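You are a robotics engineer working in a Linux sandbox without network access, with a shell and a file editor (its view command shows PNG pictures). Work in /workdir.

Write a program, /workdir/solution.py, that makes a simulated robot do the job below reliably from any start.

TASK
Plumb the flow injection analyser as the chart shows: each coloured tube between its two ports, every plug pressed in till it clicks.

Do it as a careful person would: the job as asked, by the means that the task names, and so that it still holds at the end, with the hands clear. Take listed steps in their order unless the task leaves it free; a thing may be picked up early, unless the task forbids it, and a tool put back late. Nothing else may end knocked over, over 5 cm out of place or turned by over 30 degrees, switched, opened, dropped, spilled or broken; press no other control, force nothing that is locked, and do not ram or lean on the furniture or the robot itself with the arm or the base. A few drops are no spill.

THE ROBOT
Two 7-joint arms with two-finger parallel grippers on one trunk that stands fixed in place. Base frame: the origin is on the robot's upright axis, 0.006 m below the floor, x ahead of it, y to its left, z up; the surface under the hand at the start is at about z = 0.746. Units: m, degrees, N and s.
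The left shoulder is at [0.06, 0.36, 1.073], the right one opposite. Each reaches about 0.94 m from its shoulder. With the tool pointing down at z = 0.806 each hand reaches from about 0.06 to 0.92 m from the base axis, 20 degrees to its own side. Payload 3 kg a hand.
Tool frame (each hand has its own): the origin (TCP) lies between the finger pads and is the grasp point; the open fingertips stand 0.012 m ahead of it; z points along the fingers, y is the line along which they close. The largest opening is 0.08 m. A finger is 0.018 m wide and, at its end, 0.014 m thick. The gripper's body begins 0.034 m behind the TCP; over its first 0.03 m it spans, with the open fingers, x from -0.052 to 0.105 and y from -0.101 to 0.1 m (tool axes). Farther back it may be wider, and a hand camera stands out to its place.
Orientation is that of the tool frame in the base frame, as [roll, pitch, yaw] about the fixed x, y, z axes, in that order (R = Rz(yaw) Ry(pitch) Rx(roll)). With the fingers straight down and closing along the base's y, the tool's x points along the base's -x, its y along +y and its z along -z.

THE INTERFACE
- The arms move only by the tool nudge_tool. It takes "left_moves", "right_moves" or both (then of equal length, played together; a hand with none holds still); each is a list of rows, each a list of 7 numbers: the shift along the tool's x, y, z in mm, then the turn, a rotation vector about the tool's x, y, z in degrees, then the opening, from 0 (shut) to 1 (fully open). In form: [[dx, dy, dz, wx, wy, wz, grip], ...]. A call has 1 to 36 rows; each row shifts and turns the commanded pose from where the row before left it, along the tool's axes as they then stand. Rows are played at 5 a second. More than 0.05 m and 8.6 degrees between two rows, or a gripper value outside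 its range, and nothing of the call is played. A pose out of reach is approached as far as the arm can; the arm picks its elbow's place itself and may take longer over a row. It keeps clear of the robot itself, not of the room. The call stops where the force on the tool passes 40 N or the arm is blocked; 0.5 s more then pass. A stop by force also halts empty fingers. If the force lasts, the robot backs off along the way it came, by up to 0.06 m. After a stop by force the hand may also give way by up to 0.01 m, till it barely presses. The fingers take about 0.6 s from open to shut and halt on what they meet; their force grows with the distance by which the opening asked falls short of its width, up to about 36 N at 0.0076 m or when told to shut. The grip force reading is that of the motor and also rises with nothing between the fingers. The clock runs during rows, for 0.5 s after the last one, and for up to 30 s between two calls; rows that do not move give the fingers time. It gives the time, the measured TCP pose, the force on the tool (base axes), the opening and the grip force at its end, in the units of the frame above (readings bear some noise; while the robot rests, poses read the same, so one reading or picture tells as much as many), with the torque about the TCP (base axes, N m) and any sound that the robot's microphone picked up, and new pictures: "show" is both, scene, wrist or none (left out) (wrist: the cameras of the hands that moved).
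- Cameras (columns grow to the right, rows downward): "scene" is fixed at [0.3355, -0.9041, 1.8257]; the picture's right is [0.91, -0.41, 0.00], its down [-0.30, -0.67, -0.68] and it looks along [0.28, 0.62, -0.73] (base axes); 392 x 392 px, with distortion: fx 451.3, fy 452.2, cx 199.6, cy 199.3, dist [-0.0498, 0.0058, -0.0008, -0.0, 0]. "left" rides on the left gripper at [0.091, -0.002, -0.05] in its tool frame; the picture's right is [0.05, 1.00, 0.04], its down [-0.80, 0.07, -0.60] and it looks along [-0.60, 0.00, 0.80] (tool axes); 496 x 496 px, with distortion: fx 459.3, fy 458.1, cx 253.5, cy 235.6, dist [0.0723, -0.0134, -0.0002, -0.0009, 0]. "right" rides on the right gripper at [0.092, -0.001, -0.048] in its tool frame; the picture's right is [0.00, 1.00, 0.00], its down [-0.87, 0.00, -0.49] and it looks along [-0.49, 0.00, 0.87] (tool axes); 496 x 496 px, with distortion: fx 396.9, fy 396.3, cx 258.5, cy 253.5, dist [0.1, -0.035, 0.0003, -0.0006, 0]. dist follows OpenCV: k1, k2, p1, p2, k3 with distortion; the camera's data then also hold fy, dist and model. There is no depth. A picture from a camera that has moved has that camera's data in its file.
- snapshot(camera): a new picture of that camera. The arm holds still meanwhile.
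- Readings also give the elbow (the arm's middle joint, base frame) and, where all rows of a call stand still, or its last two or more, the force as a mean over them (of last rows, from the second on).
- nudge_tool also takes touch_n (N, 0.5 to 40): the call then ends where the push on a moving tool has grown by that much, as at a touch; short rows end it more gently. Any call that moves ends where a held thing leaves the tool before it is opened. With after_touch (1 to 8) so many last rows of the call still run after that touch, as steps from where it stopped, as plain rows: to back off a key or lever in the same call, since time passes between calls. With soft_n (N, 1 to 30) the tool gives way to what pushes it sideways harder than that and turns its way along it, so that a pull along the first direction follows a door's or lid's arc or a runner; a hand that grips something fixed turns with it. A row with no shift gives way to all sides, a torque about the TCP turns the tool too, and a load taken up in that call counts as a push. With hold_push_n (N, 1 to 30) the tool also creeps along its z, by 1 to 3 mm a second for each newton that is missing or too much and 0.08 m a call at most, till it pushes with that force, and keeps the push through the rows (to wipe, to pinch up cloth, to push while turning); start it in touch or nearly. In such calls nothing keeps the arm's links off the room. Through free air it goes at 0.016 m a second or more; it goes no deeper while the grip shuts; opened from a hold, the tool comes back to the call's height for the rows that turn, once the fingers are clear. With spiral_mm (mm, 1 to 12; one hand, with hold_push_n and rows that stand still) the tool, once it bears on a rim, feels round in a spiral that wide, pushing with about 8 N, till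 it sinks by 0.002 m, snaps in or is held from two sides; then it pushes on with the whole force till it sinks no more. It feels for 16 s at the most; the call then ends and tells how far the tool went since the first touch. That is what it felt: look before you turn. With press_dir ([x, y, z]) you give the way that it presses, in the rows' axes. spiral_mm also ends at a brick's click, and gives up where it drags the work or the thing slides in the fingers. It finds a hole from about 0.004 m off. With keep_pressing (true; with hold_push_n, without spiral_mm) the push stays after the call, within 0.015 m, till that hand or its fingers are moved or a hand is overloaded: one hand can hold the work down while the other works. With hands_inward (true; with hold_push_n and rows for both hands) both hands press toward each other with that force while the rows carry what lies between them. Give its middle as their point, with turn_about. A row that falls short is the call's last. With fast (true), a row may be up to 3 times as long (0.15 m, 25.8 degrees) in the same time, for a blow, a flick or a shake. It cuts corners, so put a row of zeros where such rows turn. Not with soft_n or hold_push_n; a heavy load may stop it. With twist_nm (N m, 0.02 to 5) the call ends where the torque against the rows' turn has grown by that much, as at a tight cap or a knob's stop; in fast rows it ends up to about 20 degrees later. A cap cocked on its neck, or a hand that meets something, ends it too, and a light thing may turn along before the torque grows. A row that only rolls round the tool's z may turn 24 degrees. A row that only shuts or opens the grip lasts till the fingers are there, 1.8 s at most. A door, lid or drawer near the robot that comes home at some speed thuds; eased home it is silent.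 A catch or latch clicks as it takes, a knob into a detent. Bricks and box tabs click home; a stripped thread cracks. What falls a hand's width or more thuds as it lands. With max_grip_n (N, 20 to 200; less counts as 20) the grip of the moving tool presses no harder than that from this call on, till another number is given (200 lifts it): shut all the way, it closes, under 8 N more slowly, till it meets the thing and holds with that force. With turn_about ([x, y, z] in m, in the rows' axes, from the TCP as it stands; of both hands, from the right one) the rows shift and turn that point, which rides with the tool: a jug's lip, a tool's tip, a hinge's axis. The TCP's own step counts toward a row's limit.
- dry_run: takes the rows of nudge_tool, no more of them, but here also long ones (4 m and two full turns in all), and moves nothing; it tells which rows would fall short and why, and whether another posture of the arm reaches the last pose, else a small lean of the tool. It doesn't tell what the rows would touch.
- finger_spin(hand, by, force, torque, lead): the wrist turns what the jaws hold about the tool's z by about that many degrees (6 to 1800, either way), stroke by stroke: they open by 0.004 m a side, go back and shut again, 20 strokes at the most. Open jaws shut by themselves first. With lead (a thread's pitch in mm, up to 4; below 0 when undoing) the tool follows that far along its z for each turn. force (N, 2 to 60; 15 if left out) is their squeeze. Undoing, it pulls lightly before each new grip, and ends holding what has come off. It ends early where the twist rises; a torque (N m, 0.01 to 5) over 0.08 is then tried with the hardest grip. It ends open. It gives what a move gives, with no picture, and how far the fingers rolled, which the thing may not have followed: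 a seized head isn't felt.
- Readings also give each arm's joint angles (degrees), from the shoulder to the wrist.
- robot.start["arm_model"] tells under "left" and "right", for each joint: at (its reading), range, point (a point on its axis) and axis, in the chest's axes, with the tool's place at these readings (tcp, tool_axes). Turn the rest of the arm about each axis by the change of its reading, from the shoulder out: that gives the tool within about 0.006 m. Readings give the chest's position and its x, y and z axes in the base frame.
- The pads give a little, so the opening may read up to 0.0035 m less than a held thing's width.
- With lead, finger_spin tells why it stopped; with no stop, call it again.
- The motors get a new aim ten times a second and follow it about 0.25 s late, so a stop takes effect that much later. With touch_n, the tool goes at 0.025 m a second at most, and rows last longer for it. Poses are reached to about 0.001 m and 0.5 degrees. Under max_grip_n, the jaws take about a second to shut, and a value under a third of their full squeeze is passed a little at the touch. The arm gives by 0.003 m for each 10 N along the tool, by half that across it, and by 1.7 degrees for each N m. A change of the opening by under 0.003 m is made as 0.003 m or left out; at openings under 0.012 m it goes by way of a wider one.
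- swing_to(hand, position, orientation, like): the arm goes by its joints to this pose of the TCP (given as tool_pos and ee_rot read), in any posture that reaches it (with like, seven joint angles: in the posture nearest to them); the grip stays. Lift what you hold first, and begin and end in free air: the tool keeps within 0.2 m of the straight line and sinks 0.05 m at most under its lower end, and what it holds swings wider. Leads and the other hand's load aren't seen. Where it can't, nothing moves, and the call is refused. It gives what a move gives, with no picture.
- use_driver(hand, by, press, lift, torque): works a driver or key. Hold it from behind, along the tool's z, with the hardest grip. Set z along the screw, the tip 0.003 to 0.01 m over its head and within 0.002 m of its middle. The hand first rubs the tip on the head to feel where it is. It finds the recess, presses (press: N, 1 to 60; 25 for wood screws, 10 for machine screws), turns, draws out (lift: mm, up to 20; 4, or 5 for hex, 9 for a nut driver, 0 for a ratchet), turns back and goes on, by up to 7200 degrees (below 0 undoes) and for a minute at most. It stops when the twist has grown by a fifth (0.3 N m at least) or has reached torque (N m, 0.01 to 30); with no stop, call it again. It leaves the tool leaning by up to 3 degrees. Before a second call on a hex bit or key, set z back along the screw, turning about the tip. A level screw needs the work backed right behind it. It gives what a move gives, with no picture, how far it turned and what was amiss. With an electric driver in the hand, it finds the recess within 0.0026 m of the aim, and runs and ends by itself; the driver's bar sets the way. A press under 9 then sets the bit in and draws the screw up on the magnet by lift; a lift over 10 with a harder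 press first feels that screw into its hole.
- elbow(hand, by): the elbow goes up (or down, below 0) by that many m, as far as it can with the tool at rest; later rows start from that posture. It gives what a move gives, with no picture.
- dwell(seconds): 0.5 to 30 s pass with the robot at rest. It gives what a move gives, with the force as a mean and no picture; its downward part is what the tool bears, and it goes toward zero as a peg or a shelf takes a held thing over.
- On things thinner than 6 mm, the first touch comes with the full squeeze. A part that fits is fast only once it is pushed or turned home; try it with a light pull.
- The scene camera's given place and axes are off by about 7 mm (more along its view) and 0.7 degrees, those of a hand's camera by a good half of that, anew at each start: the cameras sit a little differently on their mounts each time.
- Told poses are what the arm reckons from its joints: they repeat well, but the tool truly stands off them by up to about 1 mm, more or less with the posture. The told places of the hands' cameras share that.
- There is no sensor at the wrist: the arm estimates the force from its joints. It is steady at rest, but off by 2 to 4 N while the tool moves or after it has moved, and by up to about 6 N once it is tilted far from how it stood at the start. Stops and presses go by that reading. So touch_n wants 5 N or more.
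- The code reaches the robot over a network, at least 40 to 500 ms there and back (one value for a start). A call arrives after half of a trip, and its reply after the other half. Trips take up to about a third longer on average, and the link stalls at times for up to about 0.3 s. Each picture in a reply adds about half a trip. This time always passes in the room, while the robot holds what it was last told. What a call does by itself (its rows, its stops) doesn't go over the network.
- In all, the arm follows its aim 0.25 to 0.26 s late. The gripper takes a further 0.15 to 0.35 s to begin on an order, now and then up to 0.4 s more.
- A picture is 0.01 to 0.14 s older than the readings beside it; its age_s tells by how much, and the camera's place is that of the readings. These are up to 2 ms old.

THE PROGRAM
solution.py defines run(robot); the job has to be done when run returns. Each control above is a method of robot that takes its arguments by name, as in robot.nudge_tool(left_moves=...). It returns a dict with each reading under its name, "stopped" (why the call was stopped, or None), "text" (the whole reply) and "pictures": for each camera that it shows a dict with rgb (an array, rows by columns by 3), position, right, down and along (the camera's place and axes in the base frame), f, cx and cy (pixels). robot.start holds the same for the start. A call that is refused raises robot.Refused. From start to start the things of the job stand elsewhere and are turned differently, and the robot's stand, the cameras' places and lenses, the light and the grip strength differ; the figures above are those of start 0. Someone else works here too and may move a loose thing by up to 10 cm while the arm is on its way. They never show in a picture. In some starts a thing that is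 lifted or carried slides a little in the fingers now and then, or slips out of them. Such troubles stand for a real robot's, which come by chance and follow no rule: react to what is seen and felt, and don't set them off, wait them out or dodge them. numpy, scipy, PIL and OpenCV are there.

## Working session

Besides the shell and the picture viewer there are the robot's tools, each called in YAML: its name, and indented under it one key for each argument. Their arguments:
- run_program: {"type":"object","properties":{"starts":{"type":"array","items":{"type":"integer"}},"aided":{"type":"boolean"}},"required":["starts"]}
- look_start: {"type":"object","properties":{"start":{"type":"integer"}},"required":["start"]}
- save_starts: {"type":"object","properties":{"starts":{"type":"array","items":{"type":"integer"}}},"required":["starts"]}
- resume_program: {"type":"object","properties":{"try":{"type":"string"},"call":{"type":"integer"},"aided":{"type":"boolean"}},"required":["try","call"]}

Start 0 reads:
time: 0.0
left_tool_pos: [0.5474, 0.1708, 1.1123]
left_ee_rot: [180.0, 0.0, -179.9]
left_ft_force: [0.0, 0.0, 0.0]
left_ft_torque: [0.0, 0.0, 0.0]
left_width: 0.08
left_grasp_force: 0.1
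left_joint angles: [16.1, -5.9, 5.0, 119.2, 0.5, 66.6, 20.9]
left_elbow: [0.1049, 0.3398, 1.396]
right_tool_pos: [0.525, -0.2554, 1.0757]
right_ee_rot: [180.0, 0.0, 180.0]
right_ft_force: [0.0, 0.0, 0.0]
right_ft_torque: [0.0, 0.0, 0.0]
right_width: 0.08
right_grasp_force: 0.1
right_joint angles: [6.2, -12.3, 6.2, 131.6, 1.5, 60.6, 11.4]
right_elbow: [0.0719, -0.35, 1.399]
chest position: [-0.0, -0.0002, 1.0731]
chest axes: [[1.0, 0.0003, 0.0], [-0.0003, 1.0, 0.0], [0.0, 0.0, 1.0]]
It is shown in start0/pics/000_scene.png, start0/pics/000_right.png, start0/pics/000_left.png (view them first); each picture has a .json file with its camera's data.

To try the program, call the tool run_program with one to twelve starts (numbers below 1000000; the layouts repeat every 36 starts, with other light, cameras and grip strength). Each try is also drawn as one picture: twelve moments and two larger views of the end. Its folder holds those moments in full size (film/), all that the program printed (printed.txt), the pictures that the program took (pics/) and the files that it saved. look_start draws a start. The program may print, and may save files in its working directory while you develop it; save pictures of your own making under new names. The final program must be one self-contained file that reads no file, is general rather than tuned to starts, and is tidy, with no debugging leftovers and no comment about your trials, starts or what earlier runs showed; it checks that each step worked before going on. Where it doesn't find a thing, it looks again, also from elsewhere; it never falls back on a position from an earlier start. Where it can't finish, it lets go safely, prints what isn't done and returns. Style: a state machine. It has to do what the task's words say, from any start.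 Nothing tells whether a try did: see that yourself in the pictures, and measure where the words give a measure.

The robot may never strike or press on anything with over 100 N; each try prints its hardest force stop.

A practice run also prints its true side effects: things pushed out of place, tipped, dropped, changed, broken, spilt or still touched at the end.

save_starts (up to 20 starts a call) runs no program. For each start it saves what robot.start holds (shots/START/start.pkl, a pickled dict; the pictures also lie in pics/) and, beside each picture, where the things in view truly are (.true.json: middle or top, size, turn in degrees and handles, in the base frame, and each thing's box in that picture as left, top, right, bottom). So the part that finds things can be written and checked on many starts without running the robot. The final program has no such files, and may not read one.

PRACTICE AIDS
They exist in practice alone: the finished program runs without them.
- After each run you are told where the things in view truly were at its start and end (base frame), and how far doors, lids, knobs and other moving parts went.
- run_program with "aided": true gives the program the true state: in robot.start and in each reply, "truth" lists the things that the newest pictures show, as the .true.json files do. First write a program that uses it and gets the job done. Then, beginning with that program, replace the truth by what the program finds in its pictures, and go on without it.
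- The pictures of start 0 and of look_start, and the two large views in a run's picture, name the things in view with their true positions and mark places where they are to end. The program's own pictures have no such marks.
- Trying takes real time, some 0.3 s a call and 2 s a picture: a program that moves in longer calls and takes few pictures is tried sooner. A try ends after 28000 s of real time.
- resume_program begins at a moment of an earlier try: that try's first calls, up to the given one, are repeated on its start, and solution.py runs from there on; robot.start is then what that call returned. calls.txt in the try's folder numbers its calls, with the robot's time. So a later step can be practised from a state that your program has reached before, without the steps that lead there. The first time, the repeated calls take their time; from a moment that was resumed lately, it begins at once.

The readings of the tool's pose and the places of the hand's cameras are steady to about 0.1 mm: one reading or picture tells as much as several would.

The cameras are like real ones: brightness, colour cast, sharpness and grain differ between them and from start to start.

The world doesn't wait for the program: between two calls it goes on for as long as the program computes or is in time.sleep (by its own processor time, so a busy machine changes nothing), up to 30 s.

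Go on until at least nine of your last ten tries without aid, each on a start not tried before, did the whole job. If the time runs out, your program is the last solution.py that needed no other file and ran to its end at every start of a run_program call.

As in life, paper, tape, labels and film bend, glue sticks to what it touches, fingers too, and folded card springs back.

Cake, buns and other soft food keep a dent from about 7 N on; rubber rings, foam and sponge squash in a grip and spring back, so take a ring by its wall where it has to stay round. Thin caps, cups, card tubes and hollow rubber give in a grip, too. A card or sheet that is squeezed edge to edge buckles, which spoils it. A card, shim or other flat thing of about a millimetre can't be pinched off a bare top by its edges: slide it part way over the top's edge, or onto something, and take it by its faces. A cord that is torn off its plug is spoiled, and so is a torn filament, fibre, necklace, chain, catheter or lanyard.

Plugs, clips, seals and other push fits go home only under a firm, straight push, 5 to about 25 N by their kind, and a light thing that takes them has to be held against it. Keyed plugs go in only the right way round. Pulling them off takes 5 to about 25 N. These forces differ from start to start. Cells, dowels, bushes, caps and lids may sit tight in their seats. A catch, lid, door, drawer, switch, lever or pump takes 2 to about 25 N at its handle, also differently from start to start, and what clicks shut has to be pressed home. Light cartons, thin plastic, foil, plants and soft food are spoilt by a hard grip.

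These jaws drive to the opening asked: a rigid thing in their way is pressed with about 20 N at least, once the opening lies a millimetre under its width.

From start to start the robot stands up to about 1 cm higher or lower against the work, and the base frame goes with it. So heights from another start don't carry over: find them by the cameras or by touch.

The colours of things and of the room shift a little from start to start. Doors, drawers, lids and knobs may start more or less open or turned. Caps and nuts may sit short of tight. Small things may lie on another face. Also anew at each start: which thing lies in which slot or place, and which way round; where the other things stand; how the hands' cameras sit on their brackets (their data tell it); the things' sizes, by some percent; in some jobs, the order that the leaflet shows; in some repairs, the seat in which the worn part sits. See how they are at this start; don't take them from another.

```bash
cd /workdir; ls -laR . | head -50; cat start0/pics/*.json; nproc; python3 -V
```

```text
.:
total 16
drwxr-xr-x  4 agent agent 4096 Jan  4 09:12 .
drwxr-xr-x 22 root  root  4096 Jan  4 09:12 ..
drwxr-xr-x  2 agent agent 4096 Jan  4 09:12 pics
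drwxr-xr-x  3 agent agent 4096 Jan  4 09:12 start0

./pics:
total 8
drwxr-xr-x 2 agent agent 4096 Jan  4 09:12 .
drwxr-xr-x 4 agent agent 4096 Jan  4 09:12 ..

./start0:
total 12
drwxr-xr-x 3 agent agent 4096 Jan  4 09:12 .
drwxr-xr-x 4 agent agent 4096 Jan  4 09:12 ..
drwxr-xr-x 2 agent agent 4096 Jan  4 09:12 pics

./start0/pics:
total 956
drwxr-xr-x 2 agent agent   4096 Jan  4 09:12 .
drwxr-xr-x 3 agent agent   4096 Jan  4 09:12 ..
-rw-r--r-- 1 agent agent    277 Jan  1  1970 000_left.json
-rw-r--r-- 1 agent agent 321258 Jan  1  1970 000_left.png
-rw-r--r-- 1 agent agent    272 Jan  1  1970 000_right.json
-rw-r--r-- 1 agent agent 396395 Jan  1  1970 000_right.png
-rw-r--r-- 1 agent agent    276 Jan  1  1970 000_scene.json
-rw-r--r-- 1 agent agent 237079 Jan  1  1970 000_scene.png
{"position": [0.4568, 0.1685, 1.1624], "right": [-0.0523, 0.9979, -0.039], "down": [0.798, 0.0653, 0.5992], "along": [0.6004, 0.0002, -0.7997], "f": 459.3, "cx": 253.5, "cy": 235.6, "fy": 458.1, "dist": [0.0723, -0.0134, -0.0002, -0.0009, 0], "model": "radial", "age_s": 0.024}{"position": [0.4331, -0.2577, 1.1247], "right": [-0.0019, 1.0, -0.0039], "down": [0.8722, 0.0036, 0.4892], "along": [0.4892, -0.0026, -0.8722], "f": 396.9, "cx": 258.5, "cy": 253.5, "fy": 396.3, "dist": [0.1, -0.035, 0.0003, -0.0006, 0], "model": "radial", "age_s": 0.05}{"position": [0.3355, -0.9041, 1.8257], "right": [0.9113, -0.4118, 0.0], "down": [-0.3019, -0.6681, -0.6801], "along": [0.2801, 0.6198, -0.7331], "f": 451.3, "cx": 199.6, "cy": 199.3, "fy": 452.2, "dist": [-0.0498, 0.0058, -0.0008, -0.0, 0], "model": "radial", "age_s": 0.107}2
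Python 3.13.15
```

View /workdir/start0/pics/000_scene.png

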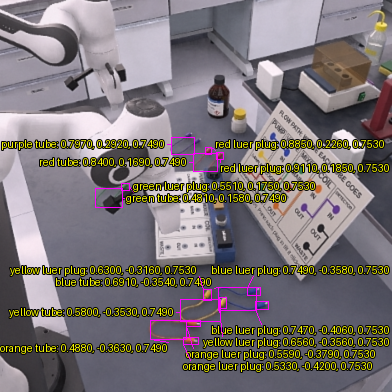

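View /workdir/start0/pics/000_right.png

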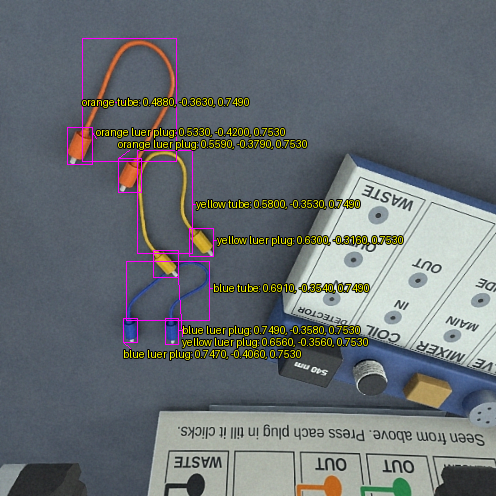

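View /workdir/start0/pics/000_left.png

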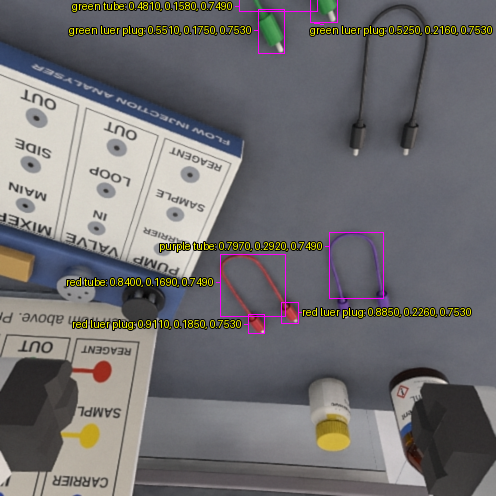

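save_starts:
  starts: [0,1,2,3,4,5,6,7,8,9,10,11]

```text
shots/0: start.pkl, pics/000_scene.true.json, pics/000_right.true.json, pics/000_left.true.json
shots/1: start.pkl, pics/000_scene.true.json, pics/000_right.true.json, pics/000_left.true.json
shots/2: start.pkl, pics/000_scene.true.json, pics/000_right.true.json, pics/000_left.true.json
shots/3: start.pkl, pics/000_scene.true.json, pics/000_right.true.json, pics/000_left.true.json
shots/4: start.pkl, pics/000_scene.true.json, pics/000_right.true.json, pics/000_left.true.json
shots/5: start.pkl, pics/000_scene.true.json, pics/000_right.true.json, pics/000_left.true.json
shots/6: start.pkl, pics/000_scene.true.json, pics/000_right.true.json, pics/000_left.true.json
shots/7: start.pkl, pics/000_scene.true.json, pics/000_right.true.json, pics/000_left.true.json
shots/8: start.pkl, pics/000_scene.true.json, pics/000_right.true.json, pics/000_left.true.json
shots/9: start.pkl, pics/000_scene.true.json, pics/000_right.true.json, pics/000_left.true.json
shots/10: start.pkl, pics/000_scene.true.json, pics/000_right.true.json, pics/000_left.true.json
shots/11: start.pkl, pics/000_scene.true.json, pics/000_right.true.json, pics/000_left.true.json
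```

look_start:
  start: 1

```text
time: 0.0
left_tool_pos: [0.532, 0.2695, 1.0514]
left_ee_rot: [180.0, 0.0, -180.0]
left_ft_force: [0.0, 0.0, 0.0]
left_ft_torque: [0.0, 0.0, 0.0]
left_width: 0.0801
left_grasp_force: 0.0
left_joint angles: [5.3, -10.1, 5.4, 133.1, 1.1, 57.0, 10.0]
left_elbow: [0.0838, 0.3501, 1.3989]
right_tool_pos: [0.4788, -0.0772, 1.0034]
right_ee_rot: [180.0, 0.0, -179.9]
right_ft_force: [0.0, 0.0, 0.0]
right_ft_torque: [0.0, 0.0, 0.0]
right_width: 0.0801
right_grasp_force: 0.1
right_joint angles: [29.5, -2.4, 4.5, 132.1, 0.2, 50.4, 33.8]
right_elbow: [0.117, -0.32, 1.3921]
chest position: [0.0001, 0.0, 1.073]
chest axes: [[1.0, 0.0004, 0.0], [-0.0004, 1.0, 0.0], [0.0, 0.0, 1.0]]
pictures: runs/002_start1/pics/000_scene.png, runs/002_start1/pics/000_right.png, runs/002_start1/pics/000_left.png
```

```bash
cd /workdir; for c in scene left right; do python3 -c "
import json
d=json.load(open('shots/0/pics/000_$c.true.json'))
print(type(d))
for x in (d if isinstance(d,list) else d.items()): print(x)
"; done; python3 -c "
import pickle
d=pickle.load(open('shots/0/start.pkl','rb'))
for k,v in d.items():
    if k=='pictures':
        for c,p in v.items(): print(c,{a:(b.shape if a=='rgb' else b) for a,b in p.items()})
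    else: print(k,repr(v))
"; pip list 2>/dev/null
```

```text
<class 'dict'>
('time_s', 0.0)
('things', [{'name': 'blue tube', 'centre': [0.691, -0.354, 0.749], 'corners': [[0.657, -0.328, 0.747], [0.726, -0.405, 0.752], [0.73, -0.405, 0.753], [0.673, -0.312, 0.747]], 'top_z': 0.753, 'box': [218, 287, 256, 310]}, {'name': 'blue luer plug', 'centre': [0.749, -0.358, 0.753], 'size': [0.014, 0.014, 0.036], 'yaw': -92.0, 'tilt': 90, 'foot_top_z': [0.746, 0.759], 'box': [247, 287, 260, 295]}, {'name': 'blue luer plug', 'centre': [0.747, -0.406, 0.753], 'size': [0.014, 0.014, 0.036], 'yaw': -92.0, 'tilt': 90, 'foot_top_z': [0.746, 0.759], 'box': [255, 301, 268, 309]}, {'name': 'yellow tube', 'centre': [0.58, -0.353, 0.749], 'corners': [[0.54, -0.335, 0.747], [0.547, -0.364, 0.747], [0.642, -0.365, 0.753], [0.615, -0.325, 0.753]], 'top_z': 0.753, 'box': [180, 299, 220, 321]}, {'name': 'yellow luer plug', 'centre': [0.63, -0.316, 0.753], 'size': [0.014, 0.014, 0.036], 'yaw': -57.0, 'tilt': 90, 'foot_top_z': [0.746, 0.759], 'box': [203, 289, 211, 300]}, {'name': 'yellow luer plug', 'centre': [0.656, -0.356, 0.753], 'size': [0.014, 0.014, 0.036], 'yaw': -57.0, 'tilt': 90, 'foot_top_z': [0.746, 0.759], 'box': [219, 297, 226, 308]}, {'name': 'red tube', 'centre': [0.84, 0.169, 0.749], 'corners': [[0.801, 0.166, 0.747], [0.815, 0.137, 0.747], [0.896, 0.176, 0.753], [0.871, 0.217, 0.753]], 'top_z': 0.753, 'box': [193, 153, 217, 171]}, {'name': 'red luer plug', 'centre': [0.885, 0.226, 0.753], 'size': [0.014, 0.014, 0.036], 'yaw': -59.0, 'tilt': 90, 'foot_top_z': [0.746, 0.759], 'box': [205, 147, 211, 154]}, {'name': 'red luer plug', 'centre': [0.911, 0.185, 0.753], 'size': [0.014, 0.014, 0.036], 'yaw': -59.0, 'tilt': 90, 'foot_top_z': [0.746, 0.759], 'box': [216, 152, 223, 159]}, {'name':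 'green tube', 'centre': [0.481, 0.158, 0.749], 'corners': [[0.443, 0.15, 0.747], [0.46, 0.123, 0.747], [0.536, 0.166, 0.753], [0.51, 0.206, 0.753]], 'top_z': 0.753, 'box': [95, 188, 122, 207]}, {'name': 'green luer plug', 'centre': [0.525, 0.216, 0.753], 'size': [0.014, 0.014, 0.036], 'yaw': -57.0, 'tilt': 90, 'foot_top_z': [0.746, 0.759]}, {'name': 'green luer plug', 'centre': [0.551, 0.175, 0.753], 'size': [0.014, 0.014, 0.036], 'yaw': -57.0, 'tilt': 90, 'foot_top_z': [0.746, 0.759], 'box': [121, 183, 129, 190]}, {'name': 'orange tube', 'centre': [0.488, -0.363, 0.749], 'corners': [[0.45, -0.359, 0.747], [0.518, -0.411, 0.753], [0.544, -0.37, 0.753], [0.469, -0.332, 0.747]], 'top_z': 0.753, 'box': [150, 320, 186, 339]}, {'name': 'orange luer plug', 'centre': [0.559, -0.379, 0.753], 'size': [0.014, 0.014, 0.036], 'yaw': -123.0, 'tilt': 90, 'foot_top_z': [0.746, 0.759], 'box': [186, 320, 200, 326]}, {'name': 'orange luer plug', 'centre': [0.533, -0.42, 0.753], 'size': [0.014, 0.014, 0.036], 'yaw': -123.0, 'tilt': 90, 'foot_top_z': [0.746, 0.759], 'box': [183, 337, 198, 344]}, {'name': 'purple tube', 'centre': [0.797, 0.292, 0.749], 'corners': [[0.76, 0.296, 0.747], [0.77, 0.264, 0.747], [0.853, 0.286, 0.753], [0.837, 0.331, 0.753]], 'top_z': 0.753, 'box': [171, 137, 194, 154]}])
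<class 'dict'>
('time_s', 0.0)
('things', [{'name': 'blue tube', 'centre': [0.691, -0.354, 0.749], 'corners': [[0.657, -0.328, 0.747], [0.726, -0.405, 0.752], [0.73, -0.405, 0.753], [0.673, -0.312, 0.747]], 'top_z': 0.753}, {'name': 'blue luer plug', 'centre': [0.749, -0.358, 0.753], 'size': [0.014, 0.014, 0.036], 'yaw': -92.0, 'tilt': 90, 'foot_top_z': [0.746, 0.759]}, {'name': 'blue luer plug', 'centre': [0.747, -0.406, 0.753], 'size': [0.014, 0.014, 0.036], 'yaw': -92.0, 'tilt': 90, 'foot_top_z': [0.746, 0.759]}, {'name': 'yellow tube', 'centre': [0.58, -0.353, 0.749], 'corners': [[0.54, -0.335, 0.747], [0.547, -0.364, 0.747], [0.642, -0.365, 0.753], [0.615, -0.325, 0.753]], 'top_z': 0.753}, {'name': 'yellow luer plug', 'centre': [0.63, -0.316, 0.753], 'size': [0.014, 0.014, 0.036], 'yaw': -57.0, 'tilt': 90, 'foot_top_z': [0.746, 0.759]}, {'name': 'yellow luer plug', 'centre': [0.656, -0.356, 0.753], 'size': [0.014, 0.014, 0.036], 'yaw': -57.0, 'tilt': 90, 'foot_top_z': [0.746, 0.759]}, {'name': 'red tube', 'centre': [0.84, 0.169, 0.749], 'corners': [[0.801, 0.166, 0.747], [0.815, 0.137, 0.747], [0.896, 0.176, 0.753], [0.871, 0.217, 0.753]], 'top_z': 0.753, 'box': [220, 254, 285, 316]}, {'name': 'red luer plug', 'centre': [0.885, 0.226, 0.753], 'size': [0.014, 0.014, 0.036], 'yaw': -59.0, 'tilt': 90, 'foot_top_z': [0.746, 0.759], 'box': [281, 302, 298, 323]}, {'name': 'red luer plug', 'centre': [0.911, 0.185, 0.753], 'size': [0.014, 0.014, 0.036], 'yaw': -59.0, 'tilt': 90, 'foot_top_z': [0.746, 0.759], 'box': [248, 314, 264, 333]}, {'name': 'green tube', 'centre': [0.481, 0.158, 0.749], 'corners': [[0.443, 0.15, 0.747], [0.46, 0.123, 0.747], [0.536, 0.166, 0.753], [0.51, 0.206, 0.753]], 'top_z': 0.753, 'box': [239, -28, 317, 11]}, {'name': 'green luer plug', 'centre':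 [0.525, 0.216, 0.753], 'size': [0.014, 0.014, 0.036], 'yaw': -57.0, 'tilt': 90, 'foot_top_z': [0.746, 0.759], 'box': [310, -27, 337, 22]}, {'name': 'green luer plug', 'centre': [0.551, 0.175, 0.753], 'size': [0.014, 0.014, 0.036], 'yaw': -57.0, 'tilt': 90, 'foot_top_z': [0.746, 0.759], 'box': [258, 9, 284, 53]}, {'name': 'orange tube', 'centre': [0.488, -0.363, 0.749], 'corners': [[0.45, -0.359, 0.747], [0.518, -0.411, 0.753], [0.544, -0.37, 0.753], [0.469, -0.332, 0.747]], 'top_z': 0.753}, {'name': 'orange luer plug', 'centre': [0.559, -0.379, 0.753], 'size': [0.014, 0.014, 0.036], 'yaw': -123.0, 'tilt': 90, 'foot_top_z': [0.746, 0.759]}, {'name': 'orange luer plug', 'centre': [0.533, -0.42, 0.753], 'size': [0.014, 0.014, 0.036], 'yaw': -123.0, 'tilt': 90, 'foot_top_z': [0.746, 0.759]}, {'name': 'purple tube', 'centre': [0.797, 0.292, 0.749], 'corners': [[0.76, 0.296, 0.747], [0.77, 0.264, 0.747], [0.853, 0.286, 0.753], [0.837, 0.331, 0.753]], 'top_z': 0.753, 'box': [329, 232, 383, 298]}])
<class 'dict'>
('time_s', 0.0)
('things', [{'name': 'blue tube', 'centre': [0.691, -0.354, 0.749], 'corners': [[0.657, -0.328, 0.747], [0.726, -0.405, 0.752], [0.73, -0.405, 0.753], [0.673, -0.312, 0.747]], 'top_z': 0.753, 'box': [126, 261, 209, 320]}, {'name': 'blue luer plug', 'centre': [0.749, -0.358, 0.753], 'size': [0.014, 0.014, 0.036], 'yaw': -92.0, 'tilt': 90, 'foot_top_z': [0.746, 0.759], 'box': [165, 318, 178, 344]}, {'name': 'blue luer plug', 'centre': [0.747, -0.406, 0.753], 'size': [0.014, 0.014, 0.036], 'yaw': -92.0, 'tilt': 90, 'foot_top_z': [0.746, 0.759], 'box': [123, 318, 137, 342]}, {'name': 'yellow tube', 'centre': [0.58, -0.353, 0.749], 'corners': [[0.54, -0.335, 0.747], [0.547, -0.364, 0.747], [0.642, -0.365, 0.753], [0.615, -0.325, 0.753]], 'top_z': 0.753, 'box':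 [137, 150, 192, 253]}, {'name': 'yellow luer plug', 'centre': [0.63, -0.316, 0.753], 'size': [0.014, 0.014, 0.036], 'yaw': -57.0, 'tilt': 90, 'foot_top_z': [0.746, 0.759], 'box': [189, 228, 213, 256]}, {'name': 'yellow luer plug', 'centre': [0.656, -0.356, 0.753], 'size': [0.014, 0.014, 0.036], 'yaw': -57.0, 'tilt': 90, 'foot_top_z': [0.746, 0.759], 'box': [153, 250, 178, 277]}, {'name': 'red tube', 'centre': [0.84, 0.169, 0.749], 'corners': [[0.801, 0.166, 0.747], [0.815, 0.137, 0.747], [0.896, 0.176, 0.753], [0.871, 0.217, 0.753]], 'top_z': 0.753}, {'name': 'red luer plug', 'centre': [0.885, 0.226, 0.753], 'size': [0.014, 0.014, 0.036], 'yaw': -59.0, 'tilt': 90, 'foot_top_z': [0.746, 0.759]}, {'name': 'red luer plug', 'centre': [0.911, 0.185, 0.753], 'size': [0.014, 0.014, 0.036], 'yaw': -59.0, 'tilt': 90, 'foot_top_z': [0.746, 0.759]}, {'name': 'green tube', 'centre': [0.481, 0.158, 0.749], 'corners': [[0.443, 0.15, 0.747], [0.46, 0.123, 0.747], [0.536, 0.166, 0.753], [0.51, 0.206, 0.753]], 'top_z': 0.753}, {'name': 'green luer plug', 'centre': [0.525, 0.216, 0.753], 'size': [0.014, 0.014, 0.036], 'yaw': -57.0, 'tilt': 90, 'foot_top_z': [0.746, 0.759]}, {'name': 'green luer plug', 'centre': [0.551, 0.175, 0.753], 'size': [0.014, 0.014, 0.036], 'yaw': -57.0, 'tilt': 90, 'foot_top_z': [0.746, 0.759]}, {'name': 'orange tube', 'centre': [0.488, -0.363, 0.749], 'corners': [[0.45, -0.359, 0.747], [0.518, -0.411, 0.753], [0.544, -0.37, 0.753], [0.469, -0.332, 0.747]], 'top_z': 0.753, 'box': [82, 38, 176, 161]}, {'name': 'orange luer plug', 'centre': [0.559, -0.379, 0.753], 'size': [0.014, 0.014, 0.036], 'yaw': -123.0, 'tilt': 90, 'foot_top_z': [0.746, 0.759], 'box': [118, 158, 141, 192]}, {'name': 'orange luer plug', 'centre': [0.533, -0.42, 0.753], 'size': [0.014, 0.014, 0.036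], 'yaw': -123.0, 'tilt': 90, 'foot_top_z': [0.746, 0.759], 'box': [67, 127, 92, 164]}, {'name': 'purple tube', 'centre': [0.797, 0.292, 0.749], 'corners': [[0.76, 0.296, 0.747], [0.77, 0.264, 0.747], [0.853, 0.286, 0.753], [0.837, 0.331, 0.753]], 'top_z': 0.753}])
stopped None
text 'time: 0.0\nleft_tool_pos: [0.5474, 0.1708, 1.1123]\nleft_ee_rot: [180.0, 0.0, -179.9]\nleft_ft_force: [0.0, 0.0, 0.0]\nleft_ft_torque: [0.0, 0.0, 0.0]\nleft_width: 0.08\nleft_grasp_force: 0.1\nleft_joint angles: [16.1, -5.9, 5.0, 119.2, 0.5, 66.6, 20.9]\nleft_elbow: [0.1049, 0.3398, 1.396]\nright_tool_pos: [0.525, -0.2554, 1.0757]\nright_ee_rot: [180.0, 0.0, 180.0]\nright_ft_force: [0.0, 0.0, 0.0]\nright_ft_torque: [0.0, 0.0, 0.0]\nright_width: 0.08\nright_grasp_force: 0.1\nright_joint angles: [6.2, -12.3, 6.2, 131.6, 1.5, 60.6, 11.4]\nright_elbow: [0.0719, -0.35, 1.399]\nchest position: [-0.0, -0.0002, 1.0731]\nchest axes: [[1.0, 0.0003, 0.0], [-0.0003, 1.0, 0.0], [0.0, 0.0, 1.0]]'
time 0.0
left_tool_pos [0.5474, 0.1708, 1.1123]
left_ee_rot [180.0, 0.0, -179.9]
left_ft_force [0.0, 0.0, 0.0]
left_ft_torque [0.0, 0.0, 0.0]
left_width 0.08
left_grasp_force 0.1
left_joint angles [16.1, -5.9, 5.0, 119.2, 0.5, 66.6, 20.9]
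left_elbow [0.1049, 0.3398, 1.396]
right_tool_pos [0.525, -0.2554, 1.0757]
right_ee_rot [180.0, 0.0, 180.0]
right_ft_force [0.0, 0.0, 0.0]
right_ft_torque [0.0, 0.0, 0.0]
right_width 0.08
right_grasp_force 0.1
right_joint angles [6.2, -12.3, 6.2, 131.6, 1.5, 60.6, 11.4]
right_elbow [0.0719, -0.35, 1.399]
chest position [-0.0, -0.0002, 1.0731]
chest axes [[1.0, 0.0003, 0.0], [-0.0003, 1.0, 0.0], [0.0, 0.0, 1.0]]
scene {'position': array([ 0.3355, -0.9041,  1.8257]), 'right': array([ 0.9113, -0.4118,  0.    ]), 'down': array([-0.3019, -0.6681, -0.6801]), 'along': array([ 0.2801,  0.6198, -0.7331]), 'f': 451.3, 'cx': 199.6, 'cy': 199.3, 'fy': 452.2, 'dist': array([-0.0498,  0.0058, -0.0008, -0.    ,  0.    ]), 'model': 'radial', 'age_s': 0.107, 'rgb': (392, 392, 3)}
right {'position': array([ 0.4331, -0.2577,  1.1247]), 'right': array([-0.0019,  1.    , -0.0039]), 'down': array([0.8722, 0.0036, 0.4892]), 'along': array([ 0.4892, -0.0026, -0.8722]), 'f': 396.9, 'cx': 258.5, 'cy': 253.5, 'fy': 396.3, 'dist': array([ 0.1   , -0.035 ,  0.0003, -0.0006,  0.    ]), 'model': 'radial', 'age_s': 0.05, 'rgb': (496, 496, 3)}
left {'position': array([0.4568, 0.1685, 1.1624]), 'right': array([-0.0523,  0.9979, -0.039 ]), 'down': array([0.798 , 0.0653, 0.5992]), 'along': array([ 6.004e-01,  2.000e-04, -7.997e-01]), 'f': 459.3, 'cx': 253.5, 'cy': 235.6, 'fy': 458.1, 'dist': array([ 0.0723, -0.0134, -0.0002, -0.0009,  0.    ]), 'model': 'radial', 'age_s': 0.024, 'rgb': (496, 496, 3)}
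arm_model {'left': {'at': [16.08, -5.91, 4.97, 119.24, 0.55, 66.63, 20.86], 'range': [[-164.0, 164.0], [-99.0, 99.0], [-164.0, 164.0], [6.0, 174.0], [-164.0, 164.0], [-33.0, 179.0], [-209.0, 119.0]], 'point': [[0.06, 0.36, 0.0], [0.06, 0.36, 0.0], [0.0288, 0.369, 0.3143], [0.1053, 0.3395, 0.3228], [0.4652, 0.2019, 0.2463], [0.4652, 0.2019, 0.2463], [0.5475, 0.1707, 0.1393]], 'axis': [[0.0, 0.0, -1.0], [0.277, 0.9609, 0.0], [0.0989, -0.0285, -0.9947], [0.3588, 0.9334, 0.0089], [-0.8582, 0.3261, 0.3964], [0.3552, 0.9348, 0.0002], [-0.0003, 0.0, 1.0]], 'slides': [False, False, False, False, False, False, False], 'tcp': [0.5475, 0.1707, 0.0393], 'tool_axes': [[-1.0, -0.0009, -0.0003], [-0.0009, 1.0, 0.0], [0.0003, 0.0, -1.0]]}, 'right': {'at': [6.19, -12.32, 6.16, 131.63, 1.54, 60.63, 11.43], 'range': [[-164.0, 164.0], [-99.0, 99.0], [-164.0, 164.0], [6.0, 174.0], [-164.0, 164.0], [-33.0, 179.0], [-209.0, 119.0]], 'point': [[0.06, -0.36, 0.0], [0.06, -0.36, 0.0], [-0.007, -0.3673, 0.3087], [0.0717, -0.3498, 0.3262], [0.4389, -0.2731, 0.2097], [0.4389, -0.2731, 0.2097], [0.5251, -0.2556, 0.1027]], 'axis': [[0.0, 0.0, 1.0], [-0.1078, 0.9942, 0.0], [-0.2121, -0.023, 0.977], [-0.2114, 0.9771, -0.0229], [0.854, 0.1733, -0.4905], [-0.1986, 0.9801, 0.0005], [-0.0002, 0.0005, -1.0]], 'slides': [False, False, False, False, False, False, False], 'tcp': [0.5251, -0.2556, 0.0027], 'tool_axes': [[-1.0, -0.0005, 0.0002], [-0.0005, 1.0, 0.0005], [-0.0002, 0.0005, -1.0]]}}
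```

```bash
cd /workdir; mkdir -p v; python3 -c "
from PIL import Image
for g in range(3):
    W=Image.new('RGB',(496*3,496*4))
    for i in range(4):
        for j,c in enumerate(['scene','left','right']):
            W.paste(Image.open(f'shots/{g*4+i}/pics/000_{c}.png').resize((496,496)),(j*496,i*496))
    W.save(f'v/m{g}.png')
"
```

```text
(no output)
```

View /workdir/v/m0.png

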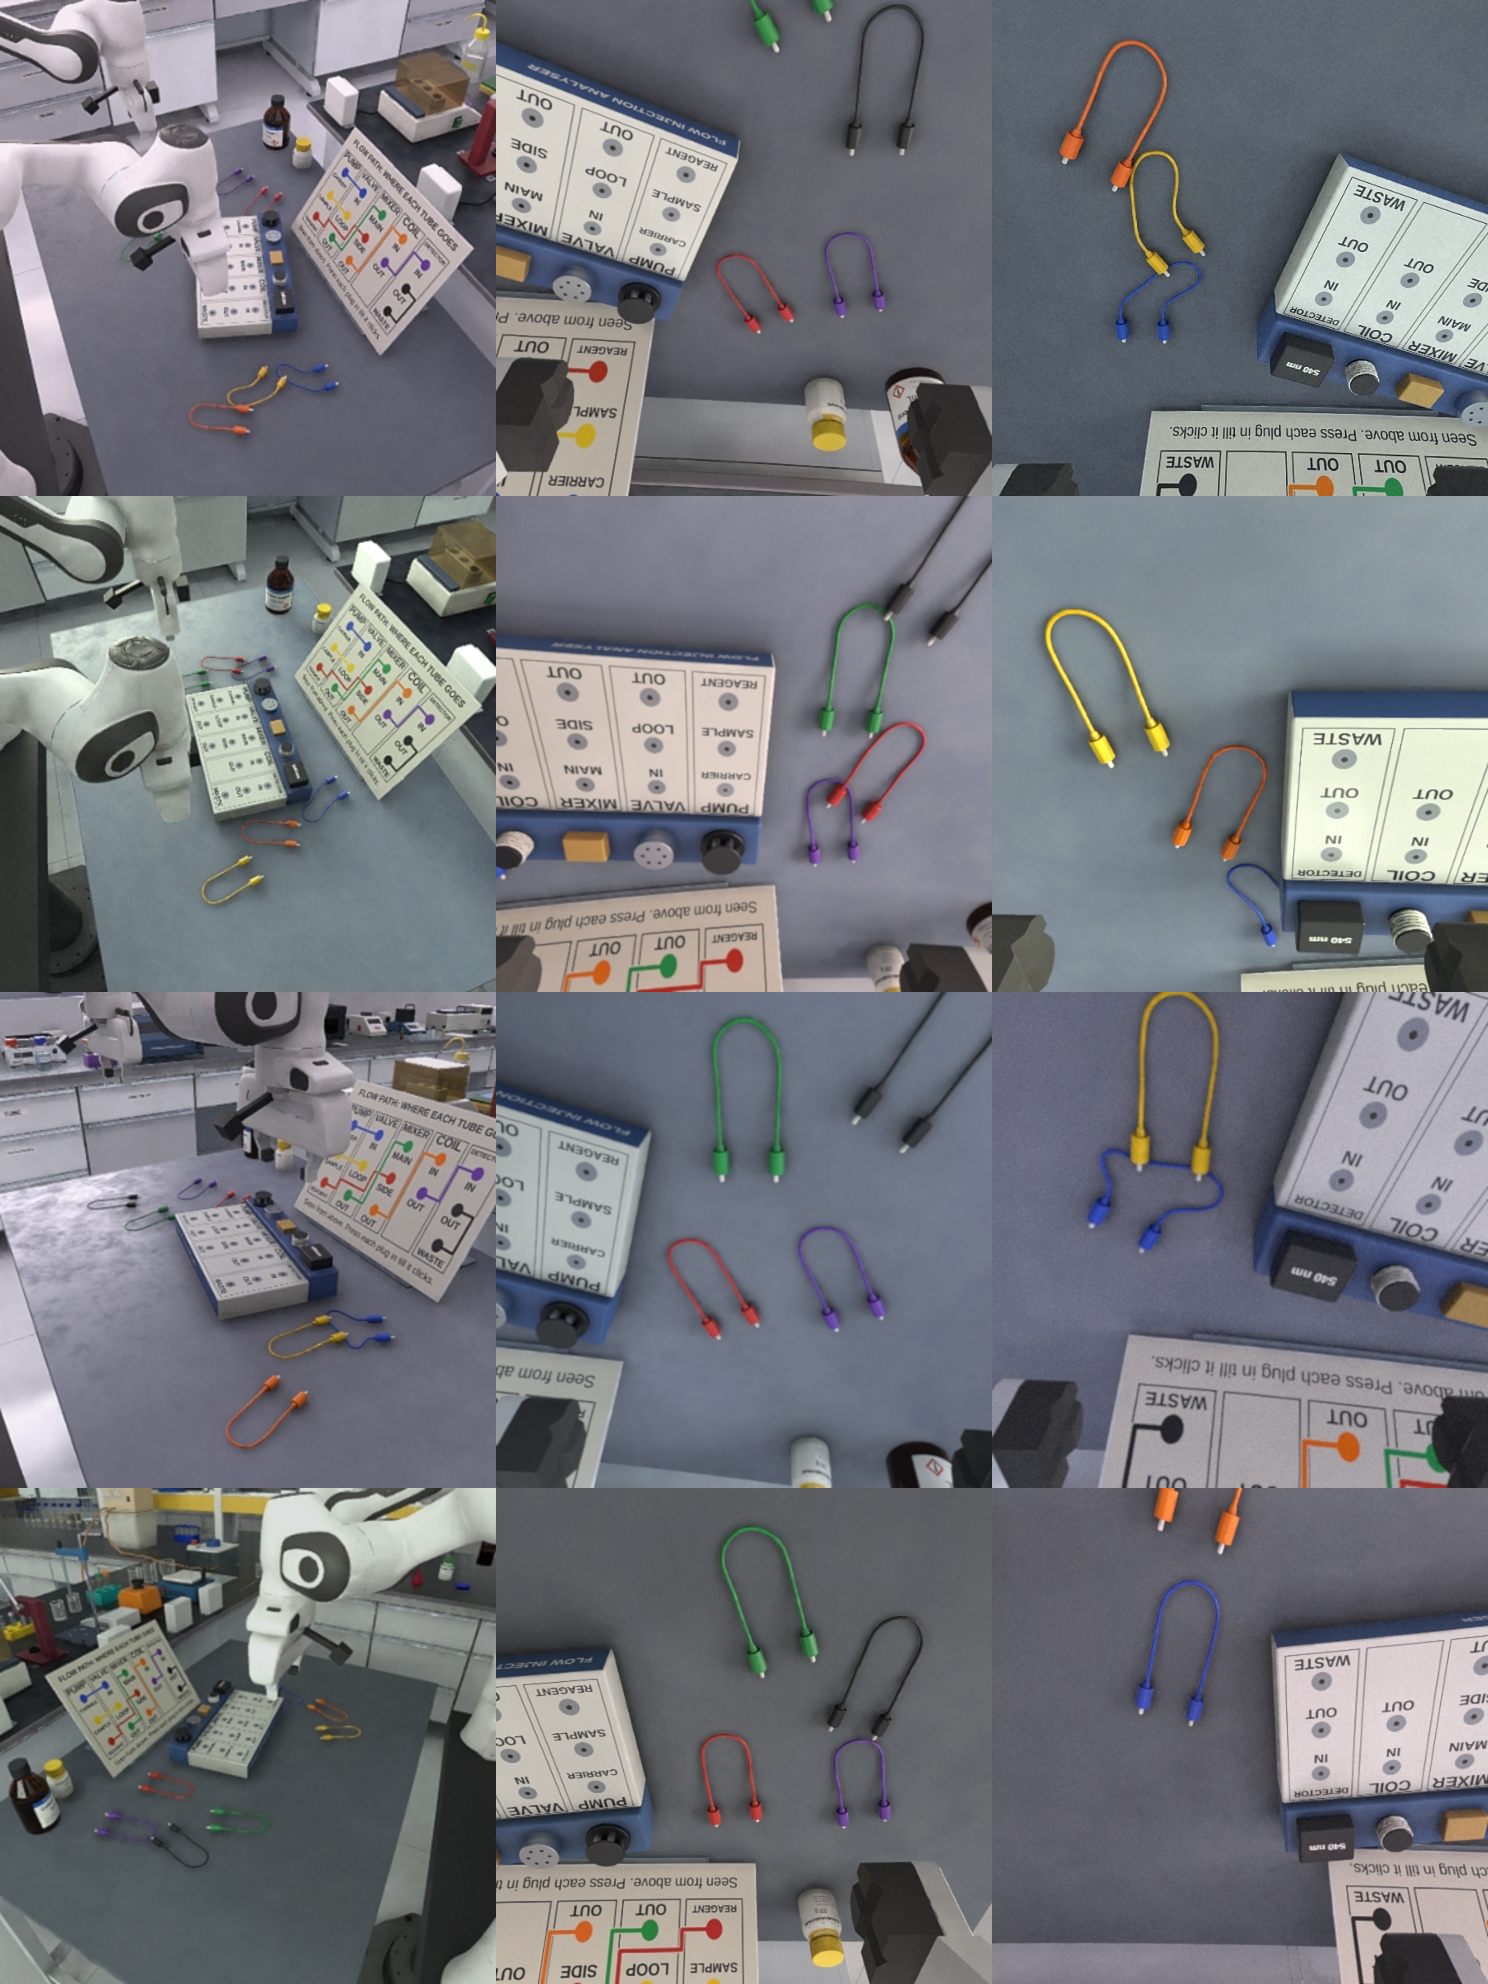

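View /workdir/v/m1.png

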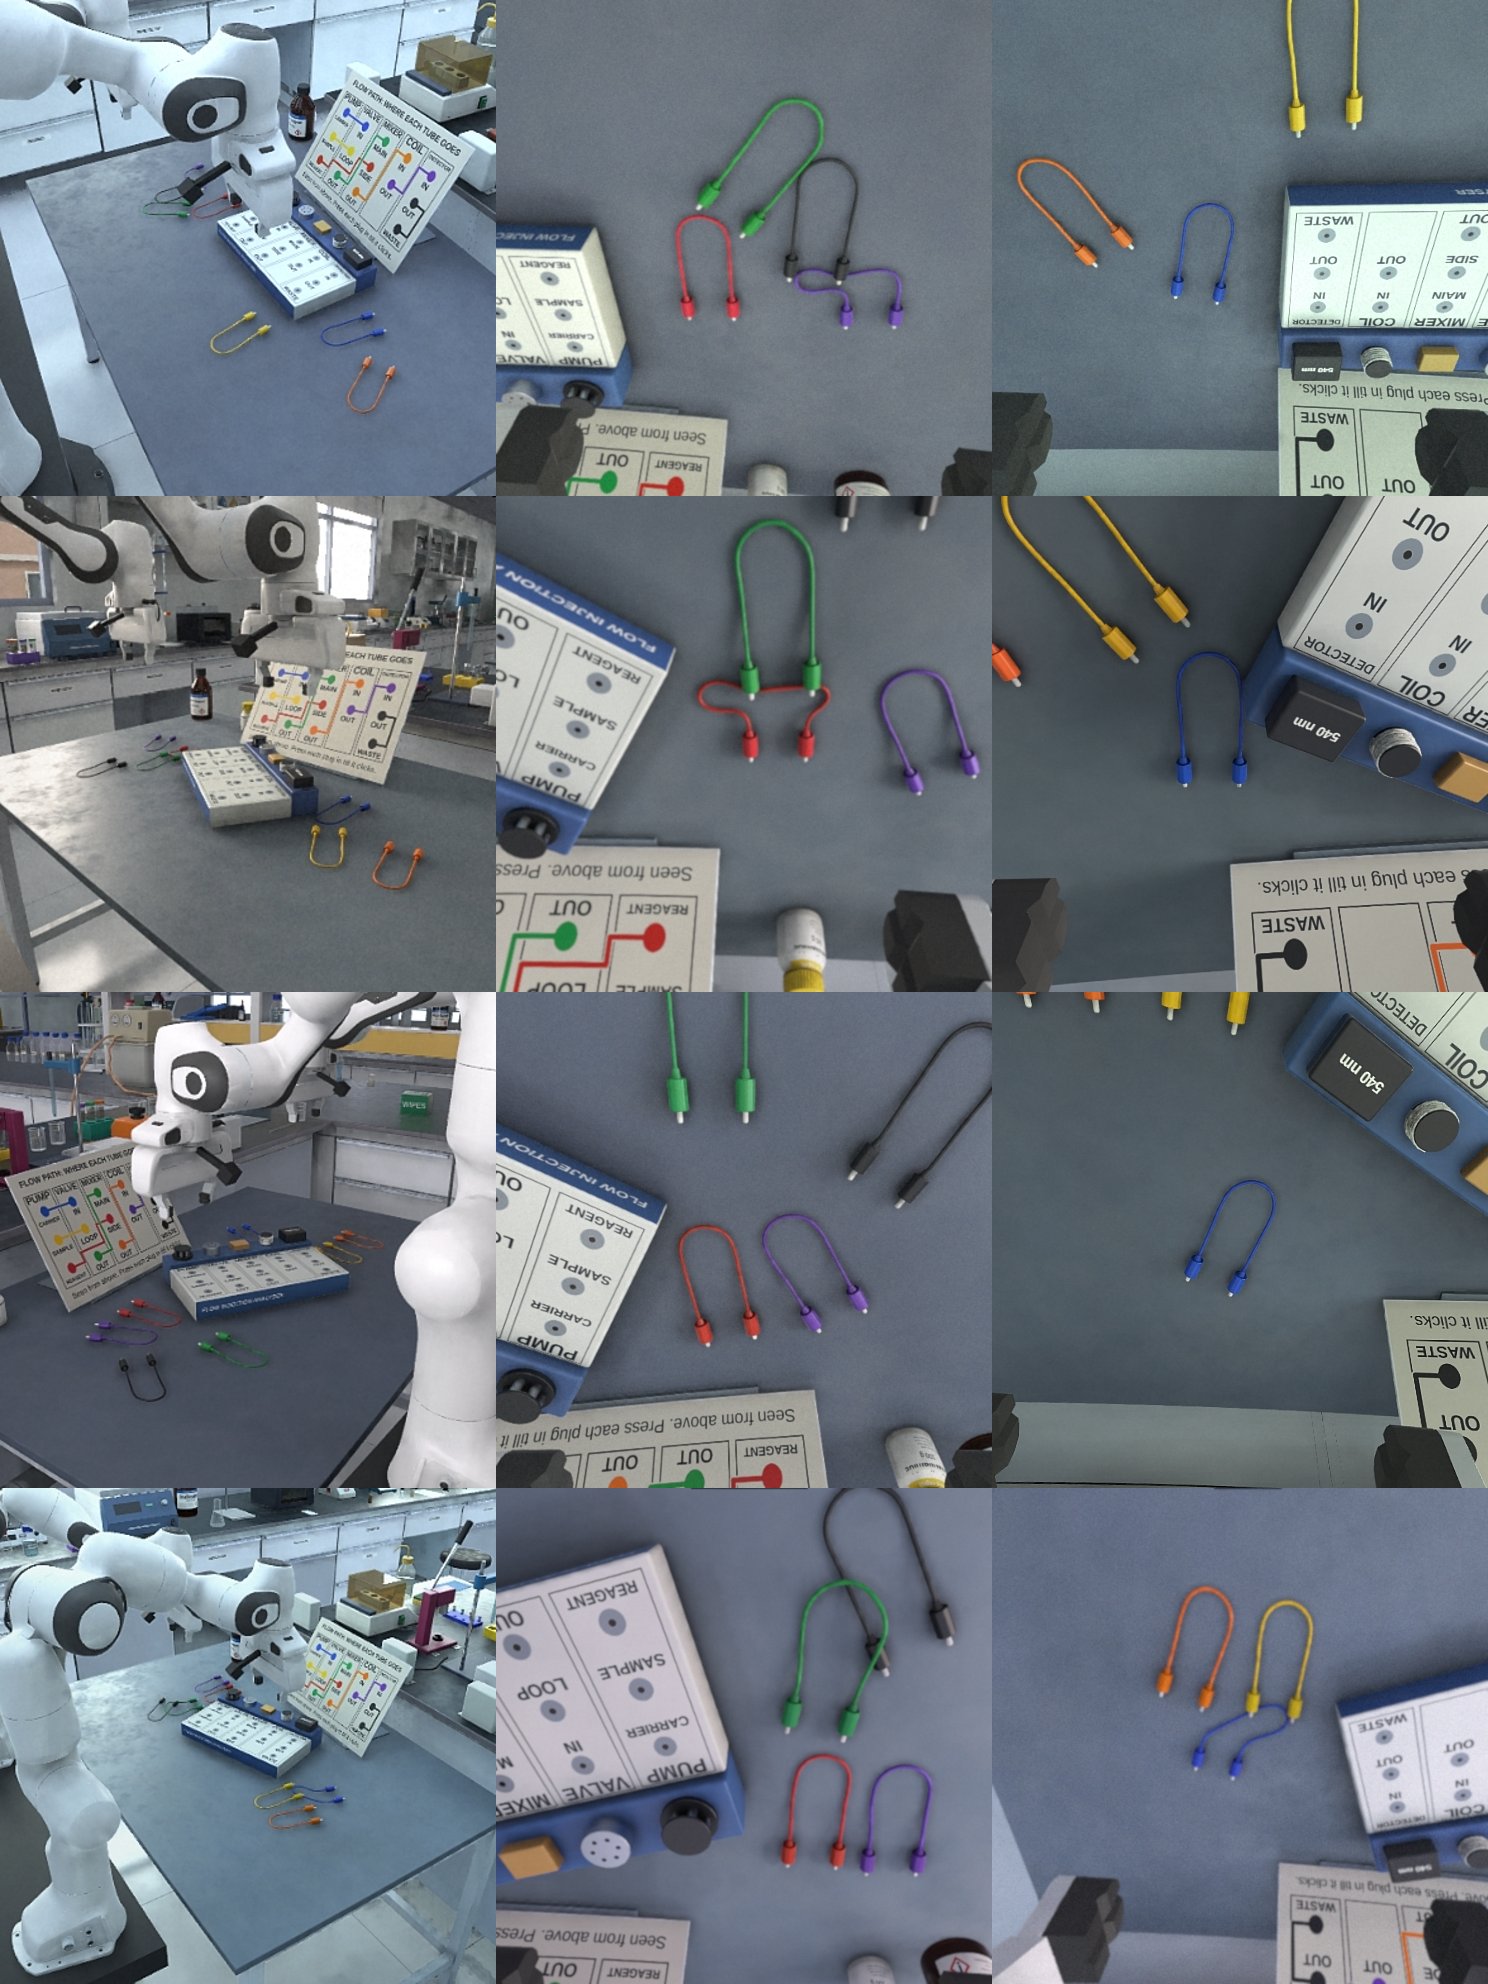

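save_starts:
  starts: [12,13,14,15,16,17,18,19,20,21,22,23]

```text
shots/12: start.pkl, pics/000_scene.true.json, pics/000_right.true.json, pics/000_left.true.json
shots/13: start.pkl, pics/000_scene.true.json, pics/000_right.true.json, pics/000_left.true.json
shots/14: start.pkl, pics/000_scene.true.json, pics/000_right.true.json, pics/000_left.true.json
shots/15: start.pkl, pics/000_scene.true.json, pics/000_right.true.json, pics/000_left.true.json
shots/16: start.pkl, pics/000_scene.true.json, pics/000_right.true.json, pics/000_left.true.json
shots/17: start.pkl, pics/000_scene.true.json, pics/000_right.true.json, pics/000_left.true.json
shots/18: start.pkl, pics/000_scene.true.json, pics/000_right.true.json, pics/000_left.true.json
shots/19: start.pkl, pics/000_scene.true.json, pics/000_right.true.json, pics/000_left.true.json
shots/20: start.pkl, pics/000_scene.true.json, pics/000_right.true.json, pics/000_left.true.json
shots/21: start.pkl, pics/000_scene.true.json, pics/000_right.true.json, pics/000_left.true.json
shots/22: start.pkl, pics/000_scene.true.json, pics/000_right.true.json, pics/000_left.true.json
shots/23: start.pkl, pics/000_scene.true.json, pics/000_right.true.json, pics/000_left.true.json
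```

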